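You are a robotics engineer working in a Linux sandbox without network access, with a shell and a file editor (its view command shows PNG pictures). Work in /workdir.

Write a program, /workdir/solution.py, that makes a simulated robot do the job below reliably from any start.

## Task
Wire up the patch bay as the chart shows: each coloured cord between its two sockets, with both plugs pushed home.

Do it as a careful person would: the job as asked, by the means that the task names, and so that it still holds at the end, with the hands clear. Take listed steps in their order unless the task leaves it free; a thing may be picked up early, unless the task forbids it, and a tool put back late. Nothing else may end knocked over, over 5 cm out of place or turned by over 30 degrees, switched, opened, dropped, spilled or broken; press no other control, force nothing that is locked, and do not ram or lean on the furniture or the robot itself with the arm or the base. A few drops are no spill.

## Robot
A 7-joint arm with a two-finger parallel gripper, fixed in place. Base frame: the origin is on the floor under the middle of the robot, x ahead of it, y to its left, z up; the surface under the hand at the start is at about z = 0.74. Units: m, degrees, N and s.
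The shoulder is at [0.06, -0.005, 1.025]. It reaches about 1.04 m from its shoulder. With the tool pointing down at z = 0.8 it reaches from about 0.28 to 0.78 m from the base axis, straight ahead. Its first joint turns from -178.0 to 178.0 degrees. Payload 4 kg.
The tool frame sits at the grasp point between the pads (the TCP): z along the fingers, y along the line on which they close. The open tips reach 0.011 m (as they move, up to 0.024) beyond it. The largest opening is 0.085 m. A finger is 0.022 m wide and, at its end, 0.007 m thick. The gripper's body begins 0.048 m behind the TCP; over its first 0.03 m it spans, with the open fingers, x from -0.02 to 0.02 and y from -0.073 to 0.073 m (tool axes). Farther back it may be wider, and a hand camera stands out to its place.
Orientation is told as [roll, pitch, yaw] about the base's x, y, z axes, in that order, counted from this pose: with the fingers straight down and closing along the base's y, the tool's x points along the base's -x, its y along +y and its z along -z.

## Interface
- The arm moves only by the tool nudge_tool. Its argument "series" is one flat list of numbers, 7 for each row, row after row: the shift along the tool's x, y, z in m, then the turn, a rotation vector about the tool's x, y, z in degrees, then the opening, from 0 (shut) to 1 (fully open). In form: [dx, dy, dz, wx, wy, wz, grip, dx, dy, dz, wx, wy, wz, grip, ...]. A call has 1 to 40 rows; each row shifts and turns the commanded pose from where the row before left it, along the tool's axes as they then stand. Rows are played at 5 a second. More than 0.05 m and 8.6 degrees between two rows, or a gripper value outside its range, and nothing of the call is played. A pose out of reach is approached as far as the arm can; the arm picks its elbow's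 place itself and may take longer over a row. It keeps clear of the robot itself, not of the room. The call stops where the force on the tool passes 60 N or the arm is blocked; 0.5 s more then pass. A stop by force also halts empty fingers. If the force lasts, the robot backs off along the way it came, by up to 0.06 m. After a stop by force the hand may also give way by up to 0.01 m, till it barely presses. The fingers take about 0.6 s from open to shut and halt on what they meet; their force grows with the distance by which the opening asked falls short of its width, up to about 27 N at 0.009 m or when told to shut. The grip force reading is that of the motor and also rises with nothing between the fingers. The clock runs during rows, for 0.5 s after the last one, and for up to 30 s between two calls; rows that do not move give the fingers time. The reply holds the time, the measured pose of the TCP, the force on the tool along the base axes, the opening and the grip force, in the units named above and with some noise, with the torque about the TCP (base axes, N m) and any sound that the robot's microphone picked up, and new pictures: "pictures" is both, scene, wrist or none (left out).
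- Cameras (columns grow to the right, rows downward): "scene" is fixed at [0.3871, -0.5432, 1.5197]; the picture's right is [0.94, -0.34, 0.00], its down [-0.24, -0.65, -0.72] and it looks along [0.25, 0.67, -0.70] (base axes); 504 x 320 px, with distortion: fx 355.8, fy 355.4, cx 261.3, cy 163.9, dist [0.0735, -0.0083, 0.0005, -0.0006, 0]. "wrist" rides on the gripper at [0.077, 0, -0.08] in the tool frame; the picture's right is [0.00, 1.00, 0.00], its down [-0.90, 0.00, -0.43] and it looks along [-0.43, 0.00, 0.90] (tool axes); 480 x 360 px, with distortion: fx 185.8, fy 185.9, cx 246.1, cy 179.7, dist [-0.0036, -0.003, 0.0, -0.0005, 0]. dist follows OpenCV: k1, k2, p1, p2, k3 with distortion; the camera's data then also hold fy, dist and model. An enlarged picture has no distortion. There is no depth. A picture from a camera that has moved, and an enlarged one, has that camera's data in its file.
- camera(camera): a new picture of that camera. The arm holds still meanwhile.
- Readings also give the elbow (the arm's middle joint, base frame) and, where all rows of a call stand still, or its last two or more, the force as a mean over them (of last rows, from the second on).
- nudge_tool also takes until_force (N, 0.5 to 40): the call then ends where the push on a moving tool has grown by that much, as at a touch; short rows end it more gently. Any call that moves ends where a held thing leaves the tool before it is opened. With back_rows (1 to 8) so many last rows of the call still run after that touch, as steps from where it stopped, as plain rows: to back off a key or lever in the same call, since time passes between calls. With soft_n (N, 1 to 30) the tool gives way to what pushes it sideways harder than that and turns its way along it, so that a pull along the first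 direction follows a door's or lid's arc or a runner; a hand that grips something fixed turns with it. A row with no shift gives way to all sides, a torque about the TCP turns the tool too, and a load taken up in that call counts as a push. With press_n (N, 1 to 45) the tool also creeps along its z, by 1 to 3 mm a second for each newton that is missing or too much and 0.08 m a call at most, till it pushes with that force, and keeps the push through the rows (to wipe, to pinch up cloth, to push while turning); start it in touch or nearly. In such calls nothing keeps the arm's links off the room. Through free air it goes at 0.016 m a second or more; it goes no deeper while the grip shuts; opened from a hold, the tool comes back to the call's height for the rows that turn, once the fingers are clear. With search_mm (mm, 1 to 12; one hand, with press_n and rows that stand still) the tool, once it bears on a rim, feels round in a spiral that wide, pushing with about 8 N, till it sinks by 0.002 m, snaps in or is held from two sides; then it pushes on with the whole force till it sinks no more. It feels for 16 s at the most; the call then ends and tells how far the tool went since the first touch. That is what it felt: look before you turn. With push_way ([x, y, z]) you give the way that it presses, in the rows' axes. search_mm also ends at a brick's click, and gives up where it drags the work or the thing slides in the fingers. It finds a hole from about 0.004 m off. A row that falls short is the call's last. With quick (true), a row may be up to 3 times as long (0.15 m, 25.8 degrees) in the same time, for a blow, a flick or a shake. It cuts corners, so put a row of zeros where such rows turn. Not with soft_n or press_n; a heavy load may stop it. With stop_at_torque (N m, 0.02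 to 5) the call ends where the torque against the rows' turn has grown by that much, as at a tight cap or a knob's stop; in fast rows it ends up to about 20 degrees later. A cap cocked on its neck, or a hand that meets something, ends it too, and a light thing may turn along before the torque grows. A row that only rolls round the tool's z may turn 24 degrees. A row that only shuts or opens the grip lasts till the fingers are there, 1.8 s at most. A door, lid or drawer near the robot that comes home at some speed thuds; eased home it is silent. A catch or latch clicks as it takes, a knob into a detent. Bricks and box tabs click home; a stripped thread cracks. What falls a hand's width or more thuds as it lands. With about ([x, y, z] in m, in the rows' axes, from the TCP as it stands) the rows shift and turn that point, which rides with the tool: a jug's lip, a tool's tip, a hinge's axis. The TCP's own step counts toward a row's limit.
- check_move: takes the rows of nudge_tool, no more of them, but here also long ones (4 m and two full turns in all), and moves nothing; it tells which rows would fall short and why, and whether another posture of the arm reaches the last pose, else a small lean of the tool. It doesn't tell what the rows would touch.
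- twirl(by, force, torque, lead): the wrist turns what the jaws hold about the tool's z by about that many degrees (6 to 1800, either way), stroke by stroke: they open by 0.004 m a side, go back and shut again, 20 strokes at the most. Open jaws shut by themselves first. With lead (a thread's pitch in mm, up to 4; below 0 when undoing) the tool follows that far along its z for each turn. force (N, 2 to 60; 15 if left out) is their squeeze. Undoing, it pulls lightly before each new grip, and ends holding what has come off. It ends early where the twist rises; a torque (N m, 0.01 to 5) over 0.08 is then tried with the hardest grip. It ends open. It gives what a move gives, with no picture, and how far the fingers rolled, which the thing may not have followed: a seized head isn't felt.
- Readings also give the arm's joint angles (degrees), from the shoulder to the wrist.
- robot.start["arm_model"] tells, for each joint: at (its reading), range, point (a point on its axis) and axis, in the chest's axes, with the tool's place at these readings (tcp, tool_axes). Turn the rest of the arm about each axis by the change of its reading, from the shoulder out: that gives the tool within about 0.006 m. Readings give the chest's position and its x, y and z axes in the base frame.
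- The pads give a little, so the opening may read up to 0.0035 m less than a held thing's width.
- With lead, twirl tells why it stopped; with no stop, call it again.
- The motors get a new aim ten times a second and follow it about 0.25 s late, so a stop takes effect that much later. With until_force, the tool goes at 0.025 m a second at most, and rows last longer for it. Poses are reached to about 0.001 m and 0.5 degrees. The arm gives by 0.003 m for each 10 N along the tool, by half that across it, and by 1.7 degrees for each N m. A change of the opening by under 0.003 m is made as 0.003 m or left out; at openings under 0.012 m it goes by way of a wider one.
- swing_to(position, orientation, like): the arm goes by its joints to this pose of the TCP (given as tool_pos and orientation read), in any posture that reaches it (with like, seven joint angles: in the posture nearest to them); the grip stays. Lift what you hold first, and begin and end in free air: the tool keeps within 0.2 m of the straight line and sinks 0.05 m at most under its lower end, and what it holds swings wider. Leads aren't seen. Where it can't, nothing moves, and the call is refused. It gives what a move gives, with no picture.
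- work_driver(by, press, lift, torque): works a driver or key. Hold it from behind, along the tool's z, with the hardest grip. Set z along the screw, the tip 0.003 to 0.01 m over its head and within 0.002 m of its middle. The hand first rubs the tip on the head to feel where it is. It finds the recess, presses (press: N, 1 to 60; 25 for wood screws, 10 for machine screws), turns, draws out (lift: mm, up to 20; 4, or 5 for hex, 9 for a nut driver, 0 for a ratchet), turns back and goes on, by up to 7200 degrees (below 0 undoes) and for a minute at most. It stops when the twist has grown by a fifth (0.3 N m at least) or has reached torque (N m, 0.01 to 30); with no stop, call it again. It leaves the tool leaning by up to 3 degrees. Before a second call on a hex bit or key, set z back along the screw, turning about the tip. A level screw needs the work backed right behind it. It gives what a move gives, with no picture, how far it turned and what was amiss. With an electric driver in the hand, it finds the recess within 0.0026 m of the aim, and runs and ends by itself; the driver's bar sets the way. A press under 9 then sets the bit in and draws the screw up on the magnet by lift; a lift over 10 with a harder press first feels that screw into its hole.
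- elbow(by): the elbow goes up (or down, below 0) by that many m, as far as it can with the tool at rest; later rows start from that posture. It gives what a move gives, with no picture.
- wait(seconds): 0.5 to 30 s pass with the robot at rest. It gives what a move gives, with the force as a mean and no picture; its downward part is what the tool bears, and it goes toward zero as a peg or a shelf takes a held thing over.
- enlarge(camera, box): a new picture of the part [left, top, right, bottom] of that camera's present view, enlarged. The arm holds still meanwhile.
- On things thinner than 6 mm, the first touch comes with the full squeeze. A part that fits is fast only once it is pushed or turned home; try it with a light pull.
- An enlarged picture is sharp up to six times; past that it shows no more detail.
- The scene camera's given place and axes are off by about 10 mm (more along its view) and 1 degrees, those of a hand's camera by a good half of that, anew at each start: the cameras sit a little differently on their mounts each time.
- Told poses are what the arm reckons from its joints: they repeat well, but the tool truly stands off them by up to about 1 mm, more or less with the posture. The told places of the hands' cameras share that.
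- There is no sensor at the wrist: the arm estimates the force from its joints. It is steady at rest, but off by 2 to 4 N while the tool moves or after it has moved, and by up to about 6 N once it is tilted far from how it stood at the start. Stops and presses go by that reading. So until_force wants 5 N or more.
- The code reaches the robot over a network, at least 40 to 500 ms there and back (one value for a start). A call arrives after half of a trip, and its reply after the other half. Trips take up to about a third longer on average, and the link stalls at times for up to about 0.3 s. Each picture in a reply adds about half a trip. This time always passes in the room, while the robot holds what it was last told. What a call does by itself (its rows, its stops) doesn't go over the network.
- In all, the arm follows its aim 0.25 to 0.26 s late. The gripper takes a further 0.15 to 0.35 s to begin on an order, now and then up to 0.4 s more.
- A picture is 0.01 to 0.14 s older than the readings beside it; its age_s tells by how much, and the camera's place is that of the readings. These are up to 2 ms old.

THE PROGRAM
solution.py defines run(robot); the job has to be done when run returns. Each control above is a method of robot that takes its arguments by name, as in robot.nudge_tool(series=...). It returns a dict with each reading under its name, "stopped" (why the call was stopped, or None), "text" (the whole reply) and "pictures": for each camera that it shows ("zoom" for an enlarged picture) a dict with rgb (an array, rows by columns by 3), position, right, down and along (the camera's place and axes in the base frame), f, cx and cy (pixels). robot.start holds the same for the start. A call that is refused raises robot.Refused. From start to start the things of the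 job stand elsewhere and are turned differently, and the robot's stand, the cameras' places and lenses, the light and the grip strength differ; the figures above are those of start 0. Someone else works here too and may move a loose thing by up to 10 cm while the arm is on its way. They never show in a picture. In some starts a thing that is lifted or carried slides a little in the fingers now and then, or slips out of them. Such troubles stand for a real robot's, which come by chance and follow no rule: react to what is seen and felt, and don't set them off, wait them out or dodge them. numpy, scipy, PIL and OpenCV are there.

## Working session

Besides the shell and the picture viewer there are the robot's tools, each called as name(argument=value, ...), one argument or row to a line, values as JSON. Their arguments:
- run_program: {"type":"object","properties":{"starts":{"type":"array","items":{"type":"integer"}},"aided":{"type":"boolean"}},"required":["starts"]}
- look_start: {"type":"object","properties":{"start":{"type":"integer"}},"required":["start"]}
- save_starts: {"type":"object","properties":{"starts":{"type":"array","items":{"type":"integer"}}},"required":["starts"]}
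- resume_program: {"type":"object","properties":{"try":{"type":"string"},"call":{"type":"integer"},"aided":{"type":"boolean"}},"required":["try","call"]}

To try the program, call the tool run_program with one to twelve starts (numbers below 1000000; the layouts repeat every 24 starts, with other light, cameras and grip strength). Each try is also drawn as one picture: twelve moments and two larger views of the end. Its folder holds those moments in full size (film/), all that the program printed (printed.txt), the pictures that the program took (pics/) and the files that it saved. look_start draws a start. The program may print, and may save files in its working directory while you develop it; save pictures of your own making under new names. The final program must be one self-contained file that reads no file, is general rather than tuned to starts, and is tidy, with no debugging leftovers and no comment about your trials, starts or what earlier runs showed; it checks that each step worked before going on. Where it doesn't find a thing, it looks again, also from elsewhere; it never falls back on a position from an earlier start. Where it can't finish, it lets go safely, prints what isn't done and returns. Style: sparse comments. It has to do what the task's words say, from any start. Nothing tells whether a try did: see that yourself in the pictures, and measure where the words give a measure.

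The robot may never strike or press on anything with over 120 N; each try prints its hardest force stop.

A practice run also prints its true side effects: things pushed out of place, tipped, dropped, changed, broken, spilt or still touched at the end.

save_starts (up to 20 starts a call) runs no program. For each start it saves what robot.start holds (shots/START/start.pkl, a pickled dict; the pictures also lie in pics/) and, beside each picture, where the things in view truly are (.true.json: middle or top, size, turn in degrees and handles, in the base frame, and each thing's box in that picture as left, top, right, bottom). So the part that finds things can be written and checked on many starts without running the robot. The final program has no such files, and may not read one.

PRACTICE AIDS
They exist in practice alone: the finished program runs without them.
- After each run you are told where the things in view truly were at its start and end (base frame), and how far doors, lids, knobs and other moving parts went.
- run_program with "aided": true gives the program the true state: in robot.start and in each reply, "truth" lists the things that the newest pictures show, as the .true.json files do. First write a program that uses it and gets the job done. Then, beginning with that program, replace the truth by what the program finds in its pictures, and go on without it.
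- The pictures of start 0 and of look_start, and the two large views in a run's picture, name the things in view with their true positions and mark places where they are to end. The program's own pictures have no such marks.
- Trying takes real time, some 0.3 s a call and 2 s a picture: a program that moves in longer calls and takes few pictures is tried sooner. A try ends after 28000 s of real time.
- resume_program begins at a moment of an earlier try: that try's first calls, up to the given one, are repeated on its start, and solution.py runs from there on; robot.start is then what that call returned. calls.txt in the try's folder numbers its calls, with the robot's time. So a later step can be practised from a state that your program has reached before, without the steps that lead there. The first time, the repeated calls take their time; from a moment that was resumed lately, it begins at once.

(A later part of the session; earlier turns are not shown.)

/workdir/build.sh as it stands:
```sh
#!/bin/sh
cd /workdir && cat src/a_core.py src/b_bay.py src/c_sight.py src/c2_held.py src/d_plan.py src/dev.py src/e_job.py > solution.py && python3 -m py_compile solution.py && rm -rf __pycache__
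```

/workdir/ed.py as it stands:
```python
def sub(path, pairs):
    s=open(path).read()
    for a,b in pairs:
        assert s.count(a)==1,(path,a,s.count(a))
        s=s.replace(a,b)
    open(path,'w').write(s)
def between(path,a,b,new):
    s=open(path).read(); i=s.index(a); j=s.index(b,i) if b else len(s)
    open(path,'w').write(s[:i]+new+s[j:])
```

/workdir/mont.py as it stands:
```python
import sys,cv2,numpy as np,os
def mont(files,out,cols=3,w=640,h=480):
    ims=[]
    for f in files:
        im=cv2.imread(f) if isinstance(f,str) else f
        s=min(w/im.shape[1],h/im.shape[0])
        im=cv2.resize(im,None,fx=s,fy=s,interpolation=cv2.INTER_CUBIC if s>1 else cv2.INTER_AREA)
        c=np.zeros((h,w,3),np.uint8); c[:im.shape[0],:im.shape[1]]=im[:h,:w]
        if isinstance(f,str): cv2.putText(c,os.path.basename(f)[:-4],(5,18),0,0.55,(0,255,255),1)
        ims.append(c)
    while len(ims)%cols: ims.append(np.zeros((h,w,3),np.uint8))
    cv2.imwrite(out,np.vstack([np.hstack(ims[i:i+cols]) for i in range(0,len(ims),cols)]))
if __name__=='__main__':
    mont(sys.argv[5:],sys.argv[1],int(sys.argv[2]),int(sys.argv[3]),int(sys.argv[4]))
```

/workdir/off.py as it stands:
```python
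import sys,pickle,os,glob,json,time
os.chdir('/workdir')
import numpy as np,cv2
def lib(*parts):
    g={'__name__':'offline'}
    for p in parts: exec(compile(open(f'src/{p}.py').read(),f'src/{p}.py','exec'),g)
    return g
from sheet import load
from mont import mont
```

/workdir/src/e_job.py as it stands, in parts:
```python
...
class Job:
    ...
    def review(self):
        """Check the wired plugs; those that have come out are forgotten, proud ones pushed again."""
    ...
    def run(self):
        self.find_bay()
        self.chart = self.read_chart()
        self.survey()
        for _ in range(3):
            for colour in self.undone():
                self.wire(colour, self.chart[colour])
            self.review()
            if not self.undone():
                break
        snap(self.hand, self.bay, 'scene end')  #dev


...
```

```bash
cd /workdir && python3 - <<'E'
from ed import *
sub('src/e_job.py',[("            self.review()\n","            if TEST_AGAIN and _ == 0: self.unsure.add((0, 2))  #dev\n            self.review()\n")])
open('src/dev.py','a').write("TEST_AGAIN=True\n")
E
./build.sh
```

```text
(no output)
```

run_program(
  starts=[23,4,0],
  aided=true,
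)

```text
start 23: the program ran to its end; ended at 462 s after 211 calls; force stops 0; side effects: none; picture: runs/013_start23/film.png
truly, at the start (base frame, m): orange patch cord middle [0.541, -0.332, 0.752]; orange jack plug middle [0.527, -0.213, 0.756], turned 180.0 degrees; orange jack plug middle [0.561, -0.214, 0.756], turned 179.0 degrees; green patch cord middle [0.535, 0.386, 0.752]; green jack plug middle [0.52, 0.268, 0.756], turned 1.0 degrees; green jack plug middle [0.554, 0.268, 0.756], turned 0.0 degrees; red patch cord middle [0.608, 0.388, 0.752]; red jack plug middle [0.594, 0.269, 0.756], turned 1.0 degrees; red jack plug middle [0.628, 0.27, 0.756], turned -179.0 degrees; white patch cord middle [0.683, 0.389, 0.752]; white jack plug middle [0.668, 0.271, 0.756], turned 1.0 degrees; white jack plug middle [0.702, 0.272, 0.756], turned 0.0 degrees; purple patch cord middle [0.756, 0.391, 0.752]; purple jack plug middle [0.742, 0.272, 0.756], turned 1.0 degrees; purple jack plug middle [0.776, 0.273, 0.756], turned -179.0 degrees; blue patch cord middle [0.615, -0.333, 0.752]
truly, at the end (base frame, m): orange patch cord middle [0.539, -0.333, 0.754]; orange jack plug middle [0.521, -0.213, 0.756], turned 1.0 degrees; orange jack plug middle [0.536, -0.219, 0.756], turned 13.0 degrees; green patch cord middle [0.534, 0.386, 0.752]; green jack plug middle [0.52, 0.268, 0.756], turned 1.0 degrees; green jack plug middle [0.554, 0.268, 0.756], turned -178.0 degrees; red patch cord middle [0.629, 0.103, 0.819]; red jack plug middle [0.611, 0.161, 0.792], turned 92.0 degrees; red jack plug middle [0.555, 0.088, 0.792], turned -128.0 degrees; white patch cord middle [0.683, 0.389, 0.752]; white jack plug middle [0.668, 0.271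, 0.756], turned 1.0 degrees; white jack plug middle [0.702, 0.272, 0.756], turned 0.0 degrees; purple patch cord middle [0.756, 0.391, 0.752]; purple jack plug middle [0.742, 0.272, 0.756], turned 1.0 degrees; purple jack plug middle [0.776, 0.273, 0.756], turned -179.0 degrees; blue patch cord middle [0.623, 0.146, 0.83]
All cords are wired.

start 4: the program ran to its end; ended at 594 s after 255 calls; force stops 0; side effects: none; picture: runs/013_start4/film.png
truly, at the start (base frame, m): orange patch cord middle [0.589, -0.329, 0.752]; orange jack plug middle [0.572, -0.211, 0.756], turned -179.0 degrees; orange jack plug middle [0.606, -0.211, 0.756], turned -180.0 degrees; green patch cord middle [0.589, 0.389, 0.752]; green jack plug middle [0.572, 0.271, 0.756], turned 0.0 degrees; green jack plug middle [0.606, 0.271, 0.756], turned -1.0 degrees; red patch cord middle [0.663, 0.389, 0.752]; red jack plug middle [0.646, 0.271, 0.756], turned 0.0 degrees; red jack plug middle [0.68, 0.271, 0.756], turned -180.0 degrees; white patch cord middle [0.737, 0.389, 0.752]; white jack plug middle [0.72, 0.271, 0.756], turned 0.0 degrees; white jack plug middle [0.754, 0.271, 0.756], turned -1.0 degrees; purple patch cord middle [0.811, 0.389, 0.752]; purple jack plug middle [0.794, 0.271, 0.756], turned -1.0 degrees; purple jack plug middle [0.828, 0.271, 0.756], turned -180.0 degrees; blue patch cord middle [0.663, -0.329, 0.752]
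truly, at the end (base frame, m): orange patch cord middle [0.589, -0.329, 0.752]; orange jack plug middle [0.572, -0.211, 0.756], turned -180.0 degrees; orange jack plug middle [0.606, -0.211, 0.756], turned 0.0 degrees; green patch cord middle [0.589, 0.389, 0.752]; green jack plug middle [0.572, 0.271, 0.756], turned 0.0 degrees; green jack plug middle [0.606, 0.271, 0.756], turned 180.0 degrees; red patch cord middle [0.569, 0.136, 0.816]; red jack plug middle [0.635, 0.165, 0.792], turned -13.0 degrees; red jack plug middle [0.582, 0.089, 0.792], turned 112.0 degrees; white patch cord middle [0.737, 0.389, 0.752]; white jack plug middle [0.72, 0.271, 0.756], turned 0.0 degrees; white jack plug middle [0.754, 0.271, 0.756], turned -1.0 degrees; purple patch cord middle [0.811, 0.389, 0.752]; purple jack plug middle [0.794, 0.271, 0.756], turned -1.0 degrees; purple jack plug middle [0.828, 0.271, 0.756], turned -180.0 degrees; blue patch cord middle [0.596, 0.116, 0.83]
red the way to the plug was blocked
All cords are wired.

start 0: the program ran to its end; ended at 589 s after 358 calls; force stops 0; side effects: none; picture: runs/013_start0/film.png
truly, at the start (base frame, m): orange patch cord middle [0.539, -0.129, 0.752]; orange jack plug middle [0.522, -0.011, 0.756], turned -179.0 degrees; orange jack plug middle [0.556, -0.011, 0.756], turned -180.0 degrees; green patch cord middle [0.539, 0.589, 0.752]; green jack plug middle [0.522, 0.471, 0.756], turned 0.0 degrees; green jack plug middle [0.556, 0.471, 0.756], turned -1.0 degrees; red patch cord middle [0.613, 0.589, 0.752]; red jack plug middle [0.596, 0.471, 0.756], turned -1.0 degrees; red jack plug middle [0.63, 0.471, 0.756], turned -180.0 degrees; white patch cord middle [0.687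, 0.589, 0.752]; white jack plug middle [0.67, 0.471, 0.756], turned 0.0 degrees; white jack plug middle [0.704, 0.471, 0.756], turned -1.0 degrees; purple patch cord middle [0.761, 0.589, 0.752]; purple jack plug middle [0.744, 0.471, 0.756], turned -1.0 degrees; purple jack plug middle [0.778, 0.471, 0.756], turned -180.0 degrees; blue patch cord middle [0.613, -0.129, 0.752]
truly, at the end (base frame, m): orange patch cord middle [0.538, -0.129, 0.752]; orange jack plug middle [0.522, -0.011, 0.756], turned 178.0 degrees; orange jack plug middle [0.556, -0.011, 0.756], turned 179.0 degrees; green patch cord middle [0.539, 0.589, 0.752]; green jack plug middle [0.522, 0.471, 0.756], turned -1.0 degrees; green jack plug middle [0.556, 0.471, 0.756], turned -180.0 degrees; red patch cord middle [0.61, 0.359, 0.823]; red jack plug middle [0.513, 0.418, 0.761], turned 139.0 degrees; red jack plug middle [0.553, 0.294, 0.792], turned 143.0 degrees; white patch cord middle [0.687, 0.589, 0.752]; white jack plug middle [0.67, 0.471, 0.756], turned 0.0 degrees; white jack plug middle [0.704, 0.471, 0.756], turned -1.0 degrees; purple patch cord middle [0.761, 0.589, 0.752]; purple jack plug middle [0.744, 0.471, 0.756], turned -1.0 degrees; purple jack plug middle [0.778, 0.471, 0.756], turned -180.0 degrees; blue patch cord middle [0.542, 0.319, 0.835]
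red the way was blocked
red there is no clear grasp
red there is no clear grasp
red there is no clear grasp
red there is no clear grasp
red there is no clear grasp
red there is no clear grasp
red there is no clear grasp
red there is no clear grasp
red there is no clear grasp
red there is no clear grasp
red there is no clear grasp
red there is no clear grasp
red there is no clear grasp
red there is no clear grasp
red there is no clear grasp
red there is no clear grasp
red there is no clear grasp
Not done: red
```

```bash
cd /workdir; for s in 23 4 0; do echo "#### $s"; grep -vE "^  #|^STATE|^chart|^hints|^bay" runs/013_start$s/log.txt | cut -c1-170 | head -75; done
```

```text
#### 23
CAL [-0.0002 -0.0004 -0.0185 -0.0015 -0.0166  0.0041] [0.5786 0.0293 0.7844] -3.54 10 0.16
== red (0, 2) twin None laid False
pair 0.92[0, 255, 16]-90/0 0.92[34, 257, 16]-89/0  err [0.8, 0.9, -0.3] 1 (true slope 0)
plan 49 (0.29, 0.27, [0.0017, 0.0, 0.0177], [1.0, -0.0, 0.0], False)
above 0.90[34, 256, 16]-90/0 [-0.4 -1.4  0. ]  err [0.2, -0.9, -0.3] 1 (true slope 0)
== red (0, 2) twin None laid True
pair 0.94[-170, -137, 7]-102/0  err [2.5, 1.3, -0.0] 6 (true slope 1)
plan 33 (1.62, 0.0, [-0.0065, 0.0, 0.0185], [0.5, -0.0, 0.87], True)
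above 0.90[-172, -138, 7]-101/0 [-1.1 -0.1  0. ]  err [1.4, 1.2, -0.0] 6 (true slope 1)
measured 0.47 [-6.3  0.6 19.3] 60.4
  in hand: believed [-6.3  0.  19.3] 60 true [-6.   1.  19.9] 61 tip err [-1.6  0.9  0.5] z 0.787
measured 0.48 [-6.2  0.6 21.3] 59.5
  in hand: believed [-6.2  0.  21.3] 60 true [-6.6  1.9 21.1] 60 tip err [ 1.3 -1.5 -0.3] z 0.871
lean -109 30
measured 0.53 [-6.4  0.7 21.8] 59.1
  in hand: believed [-6.4  0.  21.8] 59 true [-7.1  2.4 21.8] 59 tip err [ 1.3 -1.2 -0.4] z 0.835
touch [ 0.5 -0.4 17.1]
pushed [ 0.6 -0.5 17.1] 
measured 0.07 [-7.2  1.  20.8] 63.9
  in hand: believed [-6.4  0.  21.8] 59 true [-6.7  2.1 21.5] 59 tip err [ 1.5 -0.4 -0.4] z 0.81
SHOULDER touch [ 0.3  0.7 12.3] 0.0088 True
SHOULDER pushed [0.7 0.1 0.4] 0.0088 snap
== red (1, 0) twin (0, 2) laid False
wide 0.85[-154, 136, 7]151/0 0.48[-71, 113, 5]-167/-28 0.46[13, 161, 16]24/0
pair 0.85[-153, 138, 16]154/0  err [-1.6, -4.1, 7.5] 33 (true slope 16)
plan 8 (1.71, 1.3, [-0.0064, -0.0, 0.0198], [0.6, -0.0, 0.8], False)
above 0.90[-149, 137, 16]159/0 [ 3.5 -1.3  0. ]  err [1.9, -5.4, 7.5] 28 (true slope 16)
measured 0.42 [-6.2  1.7 23.1] 66.3
  in hand: believed [-6.2  0.  23.1] 66 true [-5.1  6.  26.2] 69 tip err [12.3 11.4  1.6] z 0.791
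measured 0.55 [-5.8  1.7 24.3] 65.2
  in hand: believed [-5.8  0.  24.3] 65 true [-5.3  0.8 23.8] 66 tip err [-0.   0.1 -0.3] z 0.902
lean 116 25
measured 0.52 [-6.3  1.5 24.5] 65.2
  in hand: believed [-6.3  0.  24.5] 65 true [-5.8  0.9 23.3] 65 tip err [ 0.4 -1.  -0.9] z 0.835
touch [-0.5  0.1 27.3]
searched [-1.2  0.1  4.8] True 
pushed [-0.8 -1.4 -1.8] snap
== blue (0, 0) twin None laid False
pair 0.92[39, -257, 16]89/0 0.91[73, -256, 16]89/0 
plan 60 (0.24, 0.23, [0.0018, -0.0, 0.0177], [1.0, -0.0, 0.0], False)
above 0.90[73, -255, 16]89/0 [0.2 0.6 0. ] 
== blue (0, 0) twin None laid True
pair 0.92[-169, 325, 7]93/0 
plan 35 (0.62, 0.3, [-0.0071, -0.0, 0.0194], [0.5, 0.0, 0.87], False)
above 0.90[-168, 323, 7]92/0 [ 1.5 -2.1  0. ] 
measured 0.41 [-7.1  1.1 20.5] 60.2
measured 0.52 [-6.8  0.9 21.1] 59.1
lean 101 31
measured 0.54 [-6.6  1.4 21. ] 58.6
touch [-0.8 -0.4 17.4]
pushed [-0.9 -1.9 -2.1] snap
== blue (1, 1) twin (0, 0) laid False
wide 0.87[-168, 10, 7]-152/0 0.50[-71, 63, 7]-167/0 0.44[3, 87, 55]-64/-29
pair 0.94[-167, 10, 12]-153/-10 
plan 63 (2.03, 0.75, [-0.0042, 0.0, 0.0145], [0.5, 0.0, 0.87], False)
above 0.78[-168, 8, 12]-154/-8 [-0.8 -1.5  0. ] 
measured 0.51 [-4.7  0.9 13.5] 61.1
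measured 0.49 [-4.3  0.4 14.4] 60.6
lean -79 29
measured 0.52 [-3.8  0.6 14.8] 60.4
touch [-0.3 -0.8 17.4]
pushed [-0.3 -0.9 17.4] 
measured 0.00 [-5.3  0.2 14.6] 65.7
SHOULDER touch [ 0.6 -0.  18. ] 0.0083 True
SHOULDER pushed [ 0.4 -0.7  0.3] 0.0088 snap
FINAL {(0, 2): (0.65, 2.0), (1, 0): (0.55, 1.0), (0, 0): (0.68, 1.5), (1, 1): (0.67, 0.5)}
PROUD (0, 2)
SHOULDER touch [ 0.5 -0.   0.4] 0.0092 True
SHOULDER pushed [ 1.  -0.   0.3] 0.0092 
#### 4
CAL [-0.0054  0.0022  0.0052 -0.0082  0.0069  0.0167] [0.6074 0.0328 0.7844] -0.27 10 0.08
== red (0, 2) twin None laid False
pair 0.92[71, 253, 16]-90/0 0.92[37, 253, 16]-91/0  err [-0.7, 1.2, -0.3] 0 (true slope 0)
plan 44 (0.26, 0.26, [0.0017, 0.0, 0.0177], [1.0, -0.0, 0.0], False)
above 0.88[71, 252, 16]-90/0 [ 0.1 -1.5  0. ]  err [-0.6, -0.3, -0.3] 0 (true slope 0)
== red (0, 2) twin None laid True
pair 0.93[-168, -132, 7]-61/0  err [-0.4, 0.9, -0.3] 0 (true slope 0)
plan 21 (1.96, 0.25, [-0.0065, 0.0, 0.0185], [0.5, 0.0, 0.87], True)
above 0.93[-168, -131, 7]-60/0 [-0.5  0.7  0. ]  err [-0.9, 1.6, -0.3] 0 (true slope 0)
measured 0.56 [-7.4  0.3 20.7] 58.4
  in hand: believed [-7.4  0.  20.7] 58 true [-6.2  0.6 20.2] 60 tip err [ 1.1  0.5 -0. ] z 0.787
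measured 0.52 [-6.9  0.  20.7] 56.9
  in hand: believed [-6.9  0.  20.7] 57 true [-6.2 -0.5 19.2] 58 tip err [ 0.3  0.3 -0.9] z 0.874
lean -90 33
measured 0.55 [-7.1  0.  20.3] 56.9
  in hand: believed [-7.1  0.  20.3] 57 true [-6.8 -0.5 19.4] 56 tip err [ 1.   1.3 -0.6] z 0.835
touch [ 0.4 -0.5 17.3]
pushed [ 0.4 -0.5 17.3] 
measured 0.41 [-7.7  0.1 20.8] 59.7
  in hand: believed [-7.7  0.  20.8] 60 true [-6.8  0.5 19.7] 58 tip err [-0.8  3.2 -0.4] z 0.81
SHOULDER touch [-0.2 -0.6 10.5] 0.0085 True
SHOULDER pushed [ 0.2 -0.7 -0.4] 0.0089 snap
== red (1, 0) twin (0, 2) laid False
wide 0.92[-116, 232, 7]88/0 0.47[-73, 34, 5]178/-29
pair 0.91[-116, 233, 7]89/0  err [-0.4, 0.1, -0.3] 0 (true slope 0)
plan 22 (1.92, 0.25, [-0.0065, 0.0, 0.0185], [0.5, 0.0, 0.87], True)
   REFUSED swing_to it found no way there; nothing moved
TROUBLE the way to the plug was blocked
== red (1, 0) twin (0, 2) laid False
wide 0.88[-115, 233, 7]89/0
pair 0.91[-116, 233, 7]88/0  err [0.2, 0.1, -0.3] 0 (true slope 0)
plan 22 (2.15, 0.7, [-0.006, -0.0, 0.0195], [0.6, -0.0, 0.8], True)
above 0.93[-115, 232, 7]88/0 [ 0.4 -1.   0. ]  err [0.6, -0.9, -0.3] 0 (true slope 0)
measured 0.53 [-6.7  0.8 20.5] 51.4
  in hand: believed [-6.7  0.  20.5] 51 true [-6.1  0.6 20.6] 53 tip err [ 0.4 -0.4  0.8] z 0.787
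measured 0.52 [-5.9  0.5 21.3] 50.8
  in hand: believed [-5.9  0.  21.3] 51 true [-7.2 -1.  21.2] 51 tip err [ 0.4  0.9 -0.9] z 0.902
lean 105 39
measured 0.50 [-5.9  1.1 21.6] 50.5
  in hand: believed [-5.9  0.  21.6] 51 true [-7.3 -0.2 21.8] 50 tip err [-0.3  0.6 -0.7] z 0.835
touch [ 0.7  0.  27.5]
searched [1.  1.4 9.1] True 
pushed [ 1.  -0.2 -1.5] snap
== blue (0, 0) twin None laid False
pair 0.92[40, -257, 16]90/0 0.91[74, -257, 16]90/0 
plan 52 (0.24, 0.24, [0.0017, -0.0, 0.0177], [1.0, -0.0, 0.0], False)
above 0.91[75, -256, 16]91/0 [0.6 1.  0. ] 
== blue (0, 0) twin None laid True
pair 0.94[-167, 325, 7]91/0 
plan 35 (0.85, 0.25, [-0.0065, 0.0, 0.0185], [0.5, -0.0, 0.87], False)
above 0.91[-167, 324, 7]90/0 [ 0.3 -0.7  0. ] 
measured 0.48 [-5.5  0.9 19. ] 59.5
measured 0.54 [-5.4  0.6 19.1] 59.1
lean 105 31
measured 0.54 [-4.8  0.7 18.9] 59.0
touch [ 0.8  0.3 28.1]
searched [0.3 3.6 9.1] True 
pushed [ 0.4  1.7 -2. ] snap
== blue (1, 1) twin (0, 0) laid False
wide 0.82[-180, -11, 14]-132/-29 0.46[-22, 98, 50]-119/-26 0.42[-47, 104, 50]-35/-29
pair 0.94[-183, -10, 7]-128/0 
plan 23 (1.2, 0.25, [-0.0065, 0.0, 0.0185], [0.5, -0.0, 0.87], False)
above 0.87[-182, -10, 7]-129/0 [ 0.4 -0.1  0. ] 
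measured 0.51 [-7.1 -0.1 18.9] 58.1
measured 0.54 [-6.7 -0.  19.7] 56.8
lean -90 33
measured 0.52 [-6.6 -0.1 19.5] 56.8
touch [ 0.7 -0.8 16.8]
pushed [ 0.7 -0.8 16.8] 
measured 0.00 [-6.7  0.4 19.9] 52.3
SHOULDER touch [ 0.4 -1.2 11. ] 0.0085 True
SHOULDER pushed [ 0.9 -1.1 -0.6] 0.0089 snap
FINAL {(0, 2): (0.61, 2.0), (1, 0): (0.65, 1.0), (0, 0): (0.53, 4.5), (1, 1): (0.45, 7.5)}
PROUD (0, 2)
SHOULDER touch [-0.6 -0.3 20.2] 0.0189 True
#### 0
CAL [-0.0001 -0.0064 -0.0096  0.0054  0.0131  0.0069] [0.5776 0.2362 0.7851] -0.4 10 0.07
== red (0, 2) twin None laid False
pair 0.90[50, 249, 16]-90/0 0.88[16, 248, 16]-91/0  err [-0.3, -0.1, 0.4] 0 (true slope 0)
plan 17 (0.4, 0.39, [0.0036, -0.0, 0.02], [0.94, 0.0, -0.34], False)
above 0.84[51, 247, 16]-90/0 [ 0.3 -1.4  0. ]  err [0.0, -1.5, 0.4] 0 (true slope 0)
== red (0, 2) twin None laid True
pair 0.92[-166, -134, 7]-53/0  err [-0.3, 0.7, 0.4] 0 (true slope 0)
plan 31 (1.81, 0.0, [-0.0065, 0.0, 0.0185], [0.5, -0.0, 0.87], True)
above 0.91[-166, -133, 7]-54/0 [-0.3  0.4  0. ]  err [-0.6, 1.2, 0.4] 0 (true slope 0)
measured 0.63 [-6.  -0.2 18.7] 58.9
  in hand: believed [-6.  -0.  18.7] 59 true [-6.9 -0.3 20.2] 60 tip err [-0.5  0.7  2.1] z 0.786
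measured 0.66 [-5.8 -0.2 18.9] 57.6
  in hand: believed [-5.8 -0.  18.9] 58 true [-6.6 -0.4 20.1] 58 tip err [ 1.1 -1.4  0.6] z 0.871
lean -60 32
measured 0.61 [-5.7 -0.3 19.1] 57.7
  in hand: believed [-5.7 -0.  19.1] 58 true [-6.7 -0.2 19.9] 58 tip err [ 1.  -0.7  0.1] z 0.835
touch [ 0.1 -0.2 28.2]
searched [ 0.8 -1.  -1.3] True snap
pushed [ 0.3 -1.1 -1. ] snap
measured 0.00 [-6.5 -0.2 19. ] 58.8
  in hand: believed [-5.7 -0.  19.1] 58 true [-6.3 -0.1 19.6] 57 tip err [-0.3 -0.   0.1] z 0.792
SHOULDER touch [-0. -0. -1.] 0.0087 False
SHOULDER pushed [-0. -0. -1.] 0.0087 
== red (1, 0) twin (0, 2) laid False
wide 0.89[-80, 174, 16]164/0
pair 0.95[-78, 174, 22]172/-24  err [2.0, -6.9, -3.2] 25 (true slope -29)
plan 22 (1.89, 1.02, [-0.0032, -0.0, 0.0158], [0.6, 0.0, 0.8], False)
above 0.90[-77, 176, 22]171/-23 [0.6 1.5 0. ]  err [2.7, -5.5, -3.2] 26 (true slope -29)
TROUBLE the way was blocked
== red (1, 0) twin (0, 2) laid False
wide 0.88[-55, 177, 16]154/0
pair 0.95[-53, 178, 25]161/-28  err [2.1, -8.2, -2.2] 31 (true slope -32)
plan 0 None
plan 0 None
TROUBLE there is no clear grasp
== red (1, 0) twin (0, 2) laid False
wide 0.79[-53, 174, 14]161/-29 0.43[146, 28, 16]41/0 0.42[144, 11, 7]-110/0
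pair 0.90[-53, 178, 27]163/-29 0.29[61, 158, 22]67/71  err [1.9, -7.9, -0.2] 30 (true slope -32)
plan 0 None
plan 0 None
TROUBLE there is no clear grasp
== red (1, 0) twin (0, 2) laid False
wide 0.85[-55, 179, 16]164/0 0.54[54, 146, 52]56/0 0.44[1, 97, 52]60/-29
pair 0.90[-53, 178, 26]161/-24 0.30[62, 159, 18]64/72  err [2.0, -8.2, -0.8] 33 (true slope -32)
plan 0 None
plan 0 None
TROUBLE there is no clear grasp
== red (1, 0) twin (0, 2) laid False
wide 0.78[-52, 174, 14]161/-29 0.43[-4, 6, 52]167/0 0.43[152, 29, 7]50/0
pair 0.89[-53, 178, 27]163/-30 0.57[-42, 170, 24]-27/56 0.30[60, 156, 16]67/55  err [1.9, -8.0, -0.1] 29 (true slope -32)
plan 0 None
plan 0 None
TROUBLE there is no clear grasp
== red (1, 0) twin (0, 2) laid False
wide 0.87[-58, 180, 7]163/0 0.48[59, 151, 7]58/0 0.46[3, 99, 52]57/0
pair 0.90[-53, 178, 27]163/-30 0.30[60, 156, 15]70/58  err [2.0, -8.0, 0.1] 29 (true slope -32)
plan 0 None
plan 0 None
TROUBLE there is no clear grasp
== blue (0, 0) twin None laid False
pair 0.92[20, -261, 16]90/0 0.92[54, -261, 16]90/0 
plan 66 (0.25, 0.24, [0.0017, 0.0, 0.0177], [1.0, 0.0, 0.0], False)
above 0.91[21, -260, 16]90/0 [0.7 0.9 0. ] 
== blue (0, 0) twin None laid True
pair 0.94[-162, 325, 7]83/0 
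plan 35 (0.76, 0.0, [-0.0065, 0.0, 0.0185], [0.5, -0.0, 0.87], False)
above 0.90[-162, 325, 7]83/0 [ 0.2 -0.1  0. ] 
measured 0.61 [-7.1  1.1 19.8] 60.7
measured 0.60 [-7.2  1.2 19.5] 60.1
lean 105 30
measured 0.62 [-7.   1.2 20.4] 59.7
touch [ 0.7  0.4 16.9]
pushed [ 1.2  0.2 -1.7] snap
== blue (1, 1) twin (0, 0) laid False
wide 0.90[-101, -28, 10]-83/-29
```

```bash
cd /workdir && python3 /tmp/lay.py 013_start0,013_start4,013_start23; cat sheet.py | head -40; python3 sheet.py 013_start0 'scene' 3 0 130; grep -n -A40 "== red (0, 2) twin None laid True" runs/013_start0/log.txt | grep "#" | cut -c1-200 | head -40
```

```text
start0 52 red     scene laid      [(-202, -157, 6, 126, 90), (85, -143, 6, 49, 90)]
start0 84 red     scene in A in [(120, -90, 18, 20, 61)]
start0 244 red     scene in A in [(124, -65, 20, 49, 57)]
start4 55 red     scene laid      [(-201, -160, 7, 119, 90), (119, -145, 7, 60, 90)]
start4 88 red     scene in A in [(189, -115, 7, 89, 90)]
start23 53 red     scene laid      [(-209, -173, 7, 84, 89), (135, -146, 7, 98, 90)]
start23 86 red     scene in A in [(83, -164, 12, 3, 74)]
import sys,glob,pickle,cv2,re
from mont import mont
def load(run,pat='.',lo=0,hi=99999,cam=None):
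    out=[]
    for f in sorted(glob.glob(f'runs/{run}/c[0-9]*.pkl')):
        if not lo<=int(f[-8:-4])<=hi: continue
        d=pickle.load(open(f,'rb'))
        if re.search(pat,d['tag']) and (cam is None or d['kw'].get('camera')==cam): out.append(d)
    return out
def tile(d):
    im=list(d['pictures'].values())[-1]['rgb'][:,:,::-1].copy()
    cv2.putText(im,'%d %s'%(d['n'],d['tag']),(5,16),0,0.5,(0,255,255),1); return im
if __name__=='__main__':
    runs,pat,cols=sys.argv[1].split(','),sys.argv[2],int(sys.argv[3])
    lo,hi=(int(sys.argv[4]),int(sys.argv[5])) if len(sys.argv)>5 else (0,99999)
    cam=sys.argv[6] if len(sys.argv)>6 else None
    ims=[tile(d) for r in runs for d in load(r,pat,lo,hi,cam)]
    w=min(640,1900//cols); h=int(w*max(i.shape[0]/i.shape[1] for i in ims)); mont(ims,'v/a.png',cols,w,h); print(len(ims))
8
65-  #53 nu t=111 p=[484, 118, 1022] o=[0, 0, 90] F=[-2, -1, 1] w=0.0279 q=[0, 21, -21, 87, 8, 74, -113] real 1/104 
66-  #54 enlarge picture pair red
67-  #55 nu t=113 p=[283, 118, 1022] o=[0, 0, 90] F=[1, 0, -1] w=0.0279 q=[1, -6, -24, 116, -2, 69, -113] real 1/105 
68-  #56 enlarge picture pair red
70-  #57 camera picture bay
73-  #58 nu t=117 p=[412, 114, 1070] o=[0, 0, 90] F=[-1, 0, -3] w=0.0279 q=[-3, 10, -24, 92, 4, 79, -112] real 2/111 
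74-  #59 sw t=122 p=[412, 114, 1070] o=[0, 60, 126] F=[-2, -3, 1] w=0.0279 q=[91, 22, 42, 111, 45, 76, -124] real 3/114 
75-  #60 nu t=124 p=[403, 114, 797] o=[0, 60, 126] F=[-3, -4, 2] w=0.0279 q=[85, 61, 34, 120, 40, 40, -151] real 1/115 
76-  #61 enlarge picture above red
78-  #62 nu t=127 p=[403, 114, 762] o=[0, 60, 127] F=[-2, -3, 2] w=0.0279 q=[84, 66, 33, 118, 39, 37, -153] real 2/117 
79-  #63 nu t=129 p=[403, 114, 762] o=[0, 60, 127] F=[-2, -3, 2] w=0.0133 q=[84, 66, 33, 118, 39, 37, -153] real 1/119 
80-  #64 nu t=131 p=[403, 114, 802] o=[0, 60, 127] F=[-3, -1, 0] w=0.0133 q=[85, 60, 34, 120, 39, 40, -150] real 4/122 
81-  #65 enlarge picture held red
84-  #66 nu t=137 p=[559, 281, 898] o=[0, -31, 119] F=[1, -1, 3] w=0.0133 q=[12, 49, -3, 68, -29, 74, -64] real 8/132 
85-  #67 camera picture bay
87-  #68 enlarge picture high red
91-  #69 nu t=141 p=[560, 280, 862] o=[0, -32, 119] F=[0, -1, 1] w=0.0133 q=[11, 52, -4, 70, -30, 71, -62] real 6/143 
92-  #70 enlarge picture hover red
95-  #71 enlarge picture scene hover
96-  #72 nu t=143 p=[559, 280, 862] o=[0, -32, 120] F=[0, -1, 1] w=0.0133 q=[11, 52, -4, 70, -30, 71, -61] real 2/149 
97-  #73 nu t=145 p=[560, 280, 848] o=[0, -32, 120] F=[0, 0, 2] w=0.0133 q=[11, 53, -4, 71, -30, 69, -60] real 5/154 stopped in row 6: TOUCH
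99-  #74 nu t=150 p=[560, 279, 818] o=[0, -33, 121] F=[1, 0, 2] w=0.0133 q=[10, 56, -5, 70, -30, 69, -58] real 13/167 the tool went since the first touch: [0.0004, -0.0011, -0.0297] | heard: snap | st
102-  #75 enlarge picture pushed red
```

View /workdir/v/a.png

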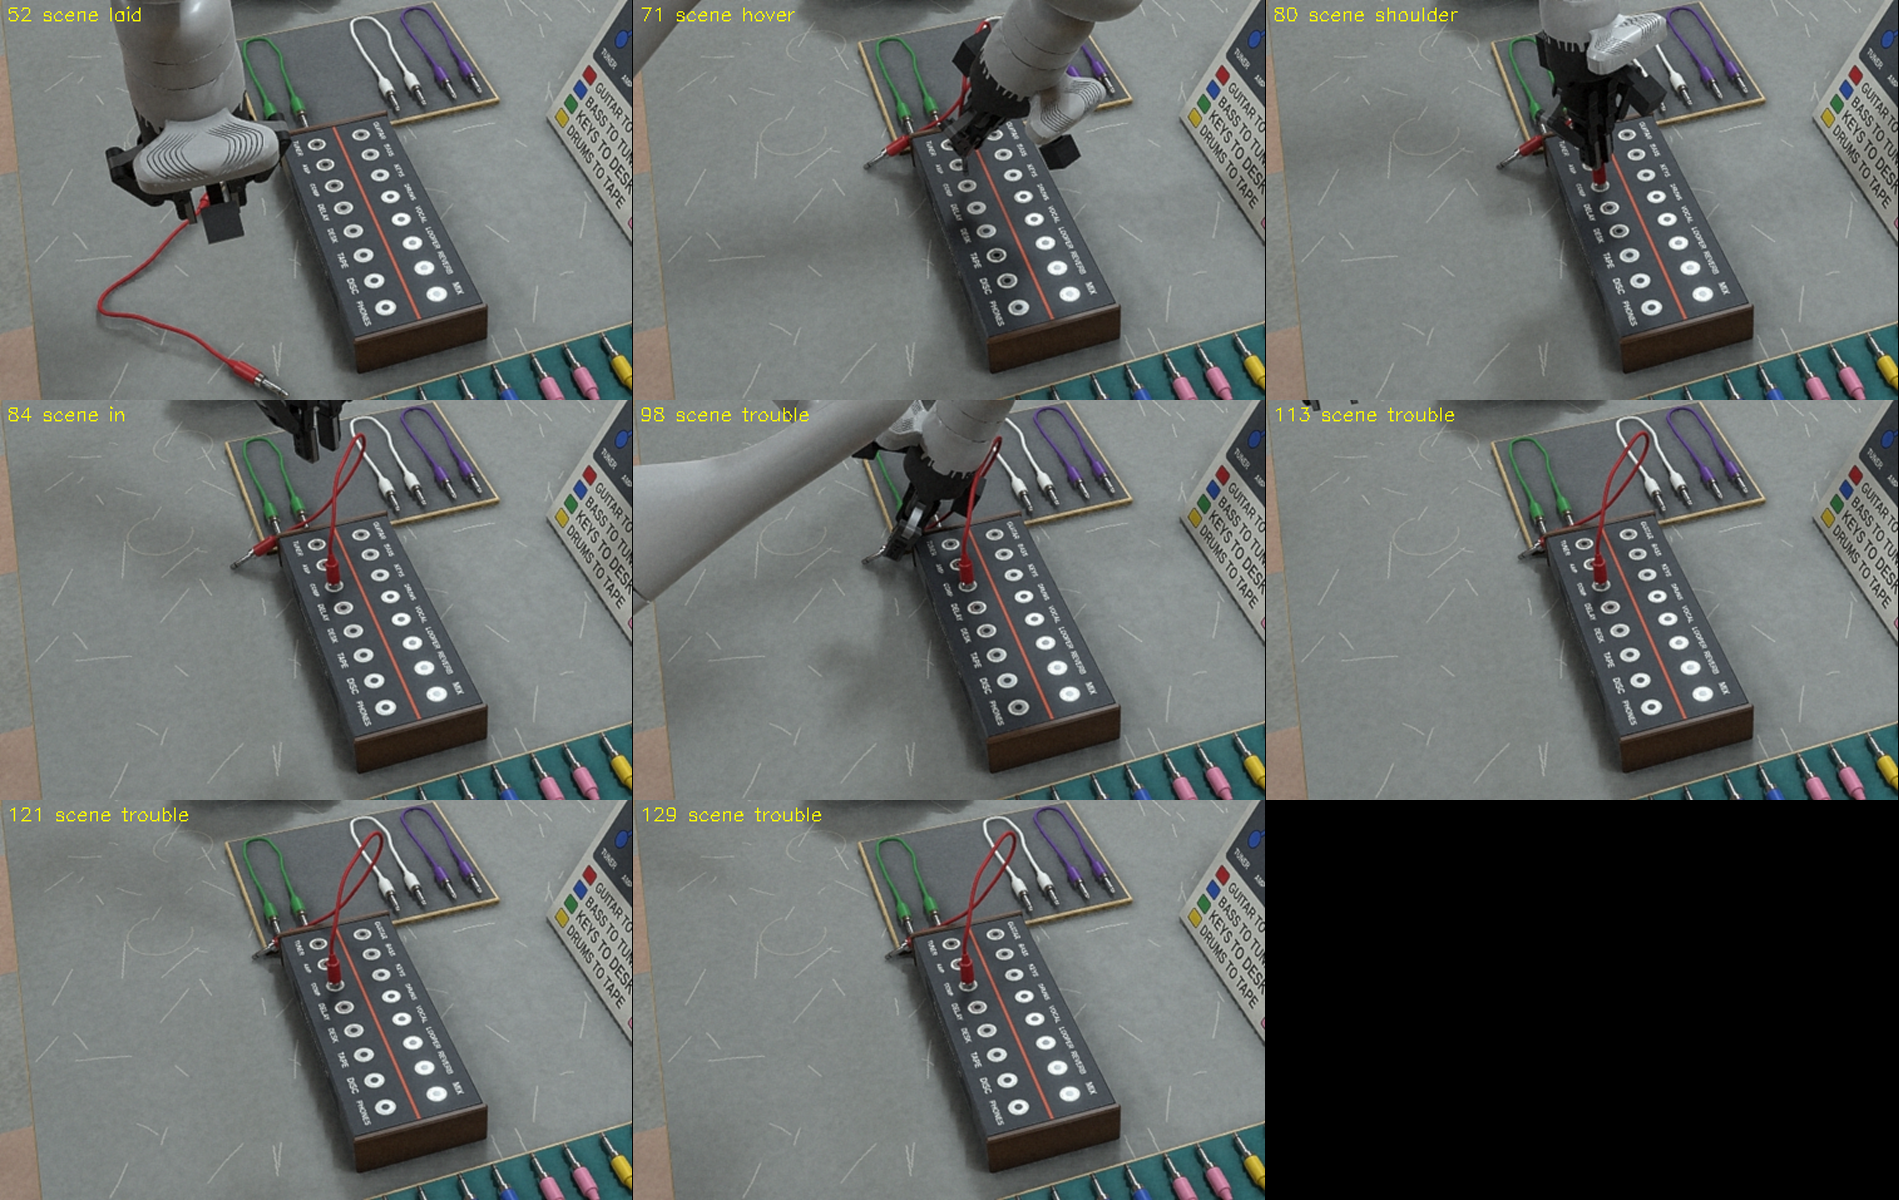

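```bash
cd /workdir && grep -n "#\(9[0-9]\|10[0-6]\) " runs/013_start0/log.txt | cut -c1-230; grep -h "TROUBLE" runs/0*/log.txt | sort | uniq -c; sed -n '/== blue (1, 1)/,$p' runs/013_start0/log.txt | grep -vE "^  #|^STATE|^bay" | head -24 | cut -c1-150; grep -B3 -A12 "PROUD" runs/013_start4/log.txt | cut -c1-200 | tail -22
```

```text
125:  #90 camera picture bay
128:  #91 nu t=181 p=[478, 392, 1010] o=[0, 29, -28] F=[1, 0, 1] w=0.0307 q=[19, 55, -39, 41, 4, 100, 106] real 2/217 
129:  #92 nu t=190 p=[505, 409, 812] o=[0, 29, -28] F=[2, 0, 0] w=0.0307 q=[19, 69, -36, 47, 8, 82, 113] real 8/225 
130:  #93 enlarge picture above red
132:  #94 nu t=193 p=[506, 411, 778] o=[0, 29, -28] F=[0, 1, 2] w=0.0307 q=[19, 72, -36, 47, 8, 79, 114] real 8/234 
133:  #95 nu t=194 p=[503, 410, 778] o=[0, 29, -27] F=[-4, -1, 1] w=0.0164 q=[19, 72, -36, 49, 8, 78, 114] real 5/239 
134:  #96 nu t=196 p=[503, 410, 778] o=[0, 29, -27] F=[-1, 1, 1] w=0.0164 q=[19, 72, -36, 48, 8, 79, 114] real 6/245 stopped in row 1: TOUCH
135:  #97 nu t=197 p=[503, 411, 778] o=[0, 29, -27] F=[-1, 0, 0] w=0.0164 q=[19, 72, -36, 48, 8, 79, 114] real 6/251 stopped in row 1: TOUCH
137:  #98 enlarge picture scene trouble
138:  #99 nu t=198 p=[503, 411, 779] o=[0, 29, -27] F=[-1, 0, 0] w=0.0164 q=[19, 72, -36, 49, 8, 78, 114] real 6/259 stopped in row 1: TOUCH
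139:  #100 nu t=200 p=[503, 411, 779] o=[1, 29, -27] F=[-1, 0, 0] w=0.0164 q=[19, 72, -36, 48, 8, 78, 114] real 6/265 stopped in row 1: TOUCH
140:  #101 nu t=201 p=[503, 411, 779] o=[0, 29, -27] F=[0, -1, 0] w=0.0161 q=[19, 72, -36, 48, 8, 78, 114] real 6/271 stopped in row 1: TOUCH
141:  #102 nu t=202 p=[504, 412, 779] o=[0, 29, -27] F=[0, -2, 1] w=0.0161 q=[19, 72, -36, 48, 8, 78, 114] real 6/277 stopped in row 1: TOUCH
142:  #103 nu t=204 p=[504, 412, 779] o=[0, 29, -27] F=[-1, -2, 1] w=0.0161 q=[19, 72, -36, 48, 8, 78, 114] real 6/283 stopped in row 1: TOUCH
143:  #104 nu t=205 p=[504, 412, 779] o=[1, 29, -27] F=[-1, -2, 0] w=0.0161 q=[19, 72, -36, 49, 8, 78, 114] real 6/289 stopped in row 1: TOUCH
144:  #105 nu t=206 p=[506, 411, 779] o=[0, 28, -28] F=[2, 0, -1] w=0.0279 q=[19, 72, -36, 48, 8, 78, 114] real 4/294 
145:  #106 nu t=215 p=[489, 403, 980] o=[0, 28, -28] F=[0, 0, -2] w=0.0279 q=[20, 58, -38, 40, 5, 98, 107] real 18/311 
     24 TROUBLE no clear grasp
      1 TROUBLE no loose blue plug was found
      1 TROUBLE the fingers closed to 0.0000 m
     16 TROUBLE the fingers met something beside the plug
      4 TROUBLE the plug has moved
      1 TROUBLE the plug slipped out of the fingers
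      2 TROUBLE the way to the plug was blocked
      2 TROUBLE the way was blocked
     18 TROUBLE there is no clear grasp
== blue (1, 1) twin (0, 0) laid False
wide 0.90[-101, -28, 10]-83/-29
pair 0.94[-102, -29, 6]-84/0 
plan 10 (1.39, 0.8, [-0.0071, -0.0, 0.0194], [0.5, -0.0, 0.87], False)
above 0.92[-102, -29, 6]-84/0 [-0.   0.2  0. ] 
measured 0.57 [-6.2  0.1 21.6] 59.3
measured 0.68 [-4.5 -0.1 20.3] 58.7
lean -60 31
measured 0.63 [-4.4 -0.4 20.3] 58.8
touch [ 1.4 -1.1 18.2]
pushed [ 2.  -0.9 -0.6] snap
FINAL {(0, 2): (0.49, 2.0), (0, 0): (0.69, 3.0), (1, 1): (0.53, 1.0)}
PROUD (0, 2)
SHOULDER touch [-0.7  0.4 -1.1] 0.0093 True
SHOULDER pushed [ 0.2  0.8 -1.3] 0.0093 
== red (1, 0) twin (0, 2) laid False
   REFUSED swing_to it found no way there; nothing moved
wide 0.85[-53, 183, 10]164/-29 0.41[4, 74, 50]71/-29 0.34[48, 166, 10]-12/-29
pair 0.90[-54, 178, 28]162/-32  err [4.6, -12.1, -0.3] 55 (true slope -33)
plan 0 None
plan 2 None
TROUBLE there is no clear grasp
== red (1, 0) twin (0, 2) laid False
wide 0.79[-55, 176, 16]152/0
  #219 nu t=512 p=[586, 96, 842] o=[-1, -1, 56] F=[-9, -2, 35] w=0.0092 q=[5, 42, -8, 85, 7, 52, -140] real 12/869 
  #220 nu t=514 p=[586, 96, 842] o=[-1, -1, 56] F=[-12, -2, 45] w=0.0096 q=[5, 42, -8, 85, 7, 52, -140] real 12/882 
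  #221 nu t=516 p=[586, 96, 843] o=[0, -1, 56] F=[1, 0, 4] w=0.0092 q=[5, 42, -8, 86, 6, 52, -139] real 8/890 
SHOULDER pushed [ 4.3  6.  -0.3] 0.0092 
  #222 nu t=518 p=[586, 96, 843] o=[0, -1, 56] F=[0, -2, -1] w=0.0207 q=[5, 42, -8, 86, 6, 52, -139] real 8/898 
--
bay 0.83 [-1.  0.] 0.0
  #239 enlarge picture final
FINAL {(1, 1): (0.42, 9.1)}
PROUD (1, 1)
  #240 nu t=556 p=[442, 128, 1069] o=[0, -18, -85] F=[0, 1, 2] w=0.0207 q=[-1, 24, -49, 83, 32, 93, 46] real 1/928 
  #241 sw t=562 p=[443, 129, 1070] o=[0, 0, 144] F=[0, 1, 0] w=0.0207 q=[15, 13, -4, 87, 1, 80, -56] real 3/931 
  #242 nu t=565 p=[633, 128, 1011] o=[0, 0, 144] F=[0, 0, 0] w=0.0207 q=[13, 41, 1, 54, 0, 86, -49] real 1/932 
  #243 nu t=571 p=[633, 128, 870] o=[0, 0, 144] F=[2, 1, 2] w=0.0211 q=[13, 46, 1, 69, -1, 64, -49] real 6/938 
  #244 nu t=572 p=[633, 128, 871] o=[0, 0, 144] F=[2, 2, 3] w=0.0100 q=[13, 46, 1, 70, -1, 64, -48] real 5/943 
  #245 nu t=574 p=[635, 127, 869] o=[0, 1, 144] F=[1, 1, 5] w=0.0096 q=[13, 46, 1, 70, -1, 63, -49] real 6/948 stopped in row 4: TOUCH
SHOULDER touch [ 1.3 -0.3 26. ] 0.0096 True
  #246 enlarge picture scene shoulder
  #247 nu t=577 p=[638, 125, 848] o=[-1, 1, 143] F=[1, -1, 2] w=0.0096 q=[13, 47, 1, 72, -1, 60, -48] real 13/962 stopped in row 9: the held thing left the tool
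  #248 nu t=580 p=[641, 125, 844] o=[-2, 1, 143] F=[-8, -3, 36] w=0.0104 q=[12, 48, 1, 72, -1, 58, -48] real 12/974 
  #249 nu t=582 p=[641, 124, 842] o=[-1, 1, 143] F=[-11, -5, 45] w=0.0100 q=[12, 48, 1, 71, -1, 59, -48] real 12/986 
  #250 nu t=584 p=[640, 124, 842] o=[-1, 1, 143] F=[2, -2, 4] w=0.0089 q=[13, 48, 1, 72, -1, 59, -48] real 9/995 
```

```bash
cd /workdir && python3 sheet.py 013_start4,013_start23 'scene (laid|in|sh|end)' 5
```

```text
21
```

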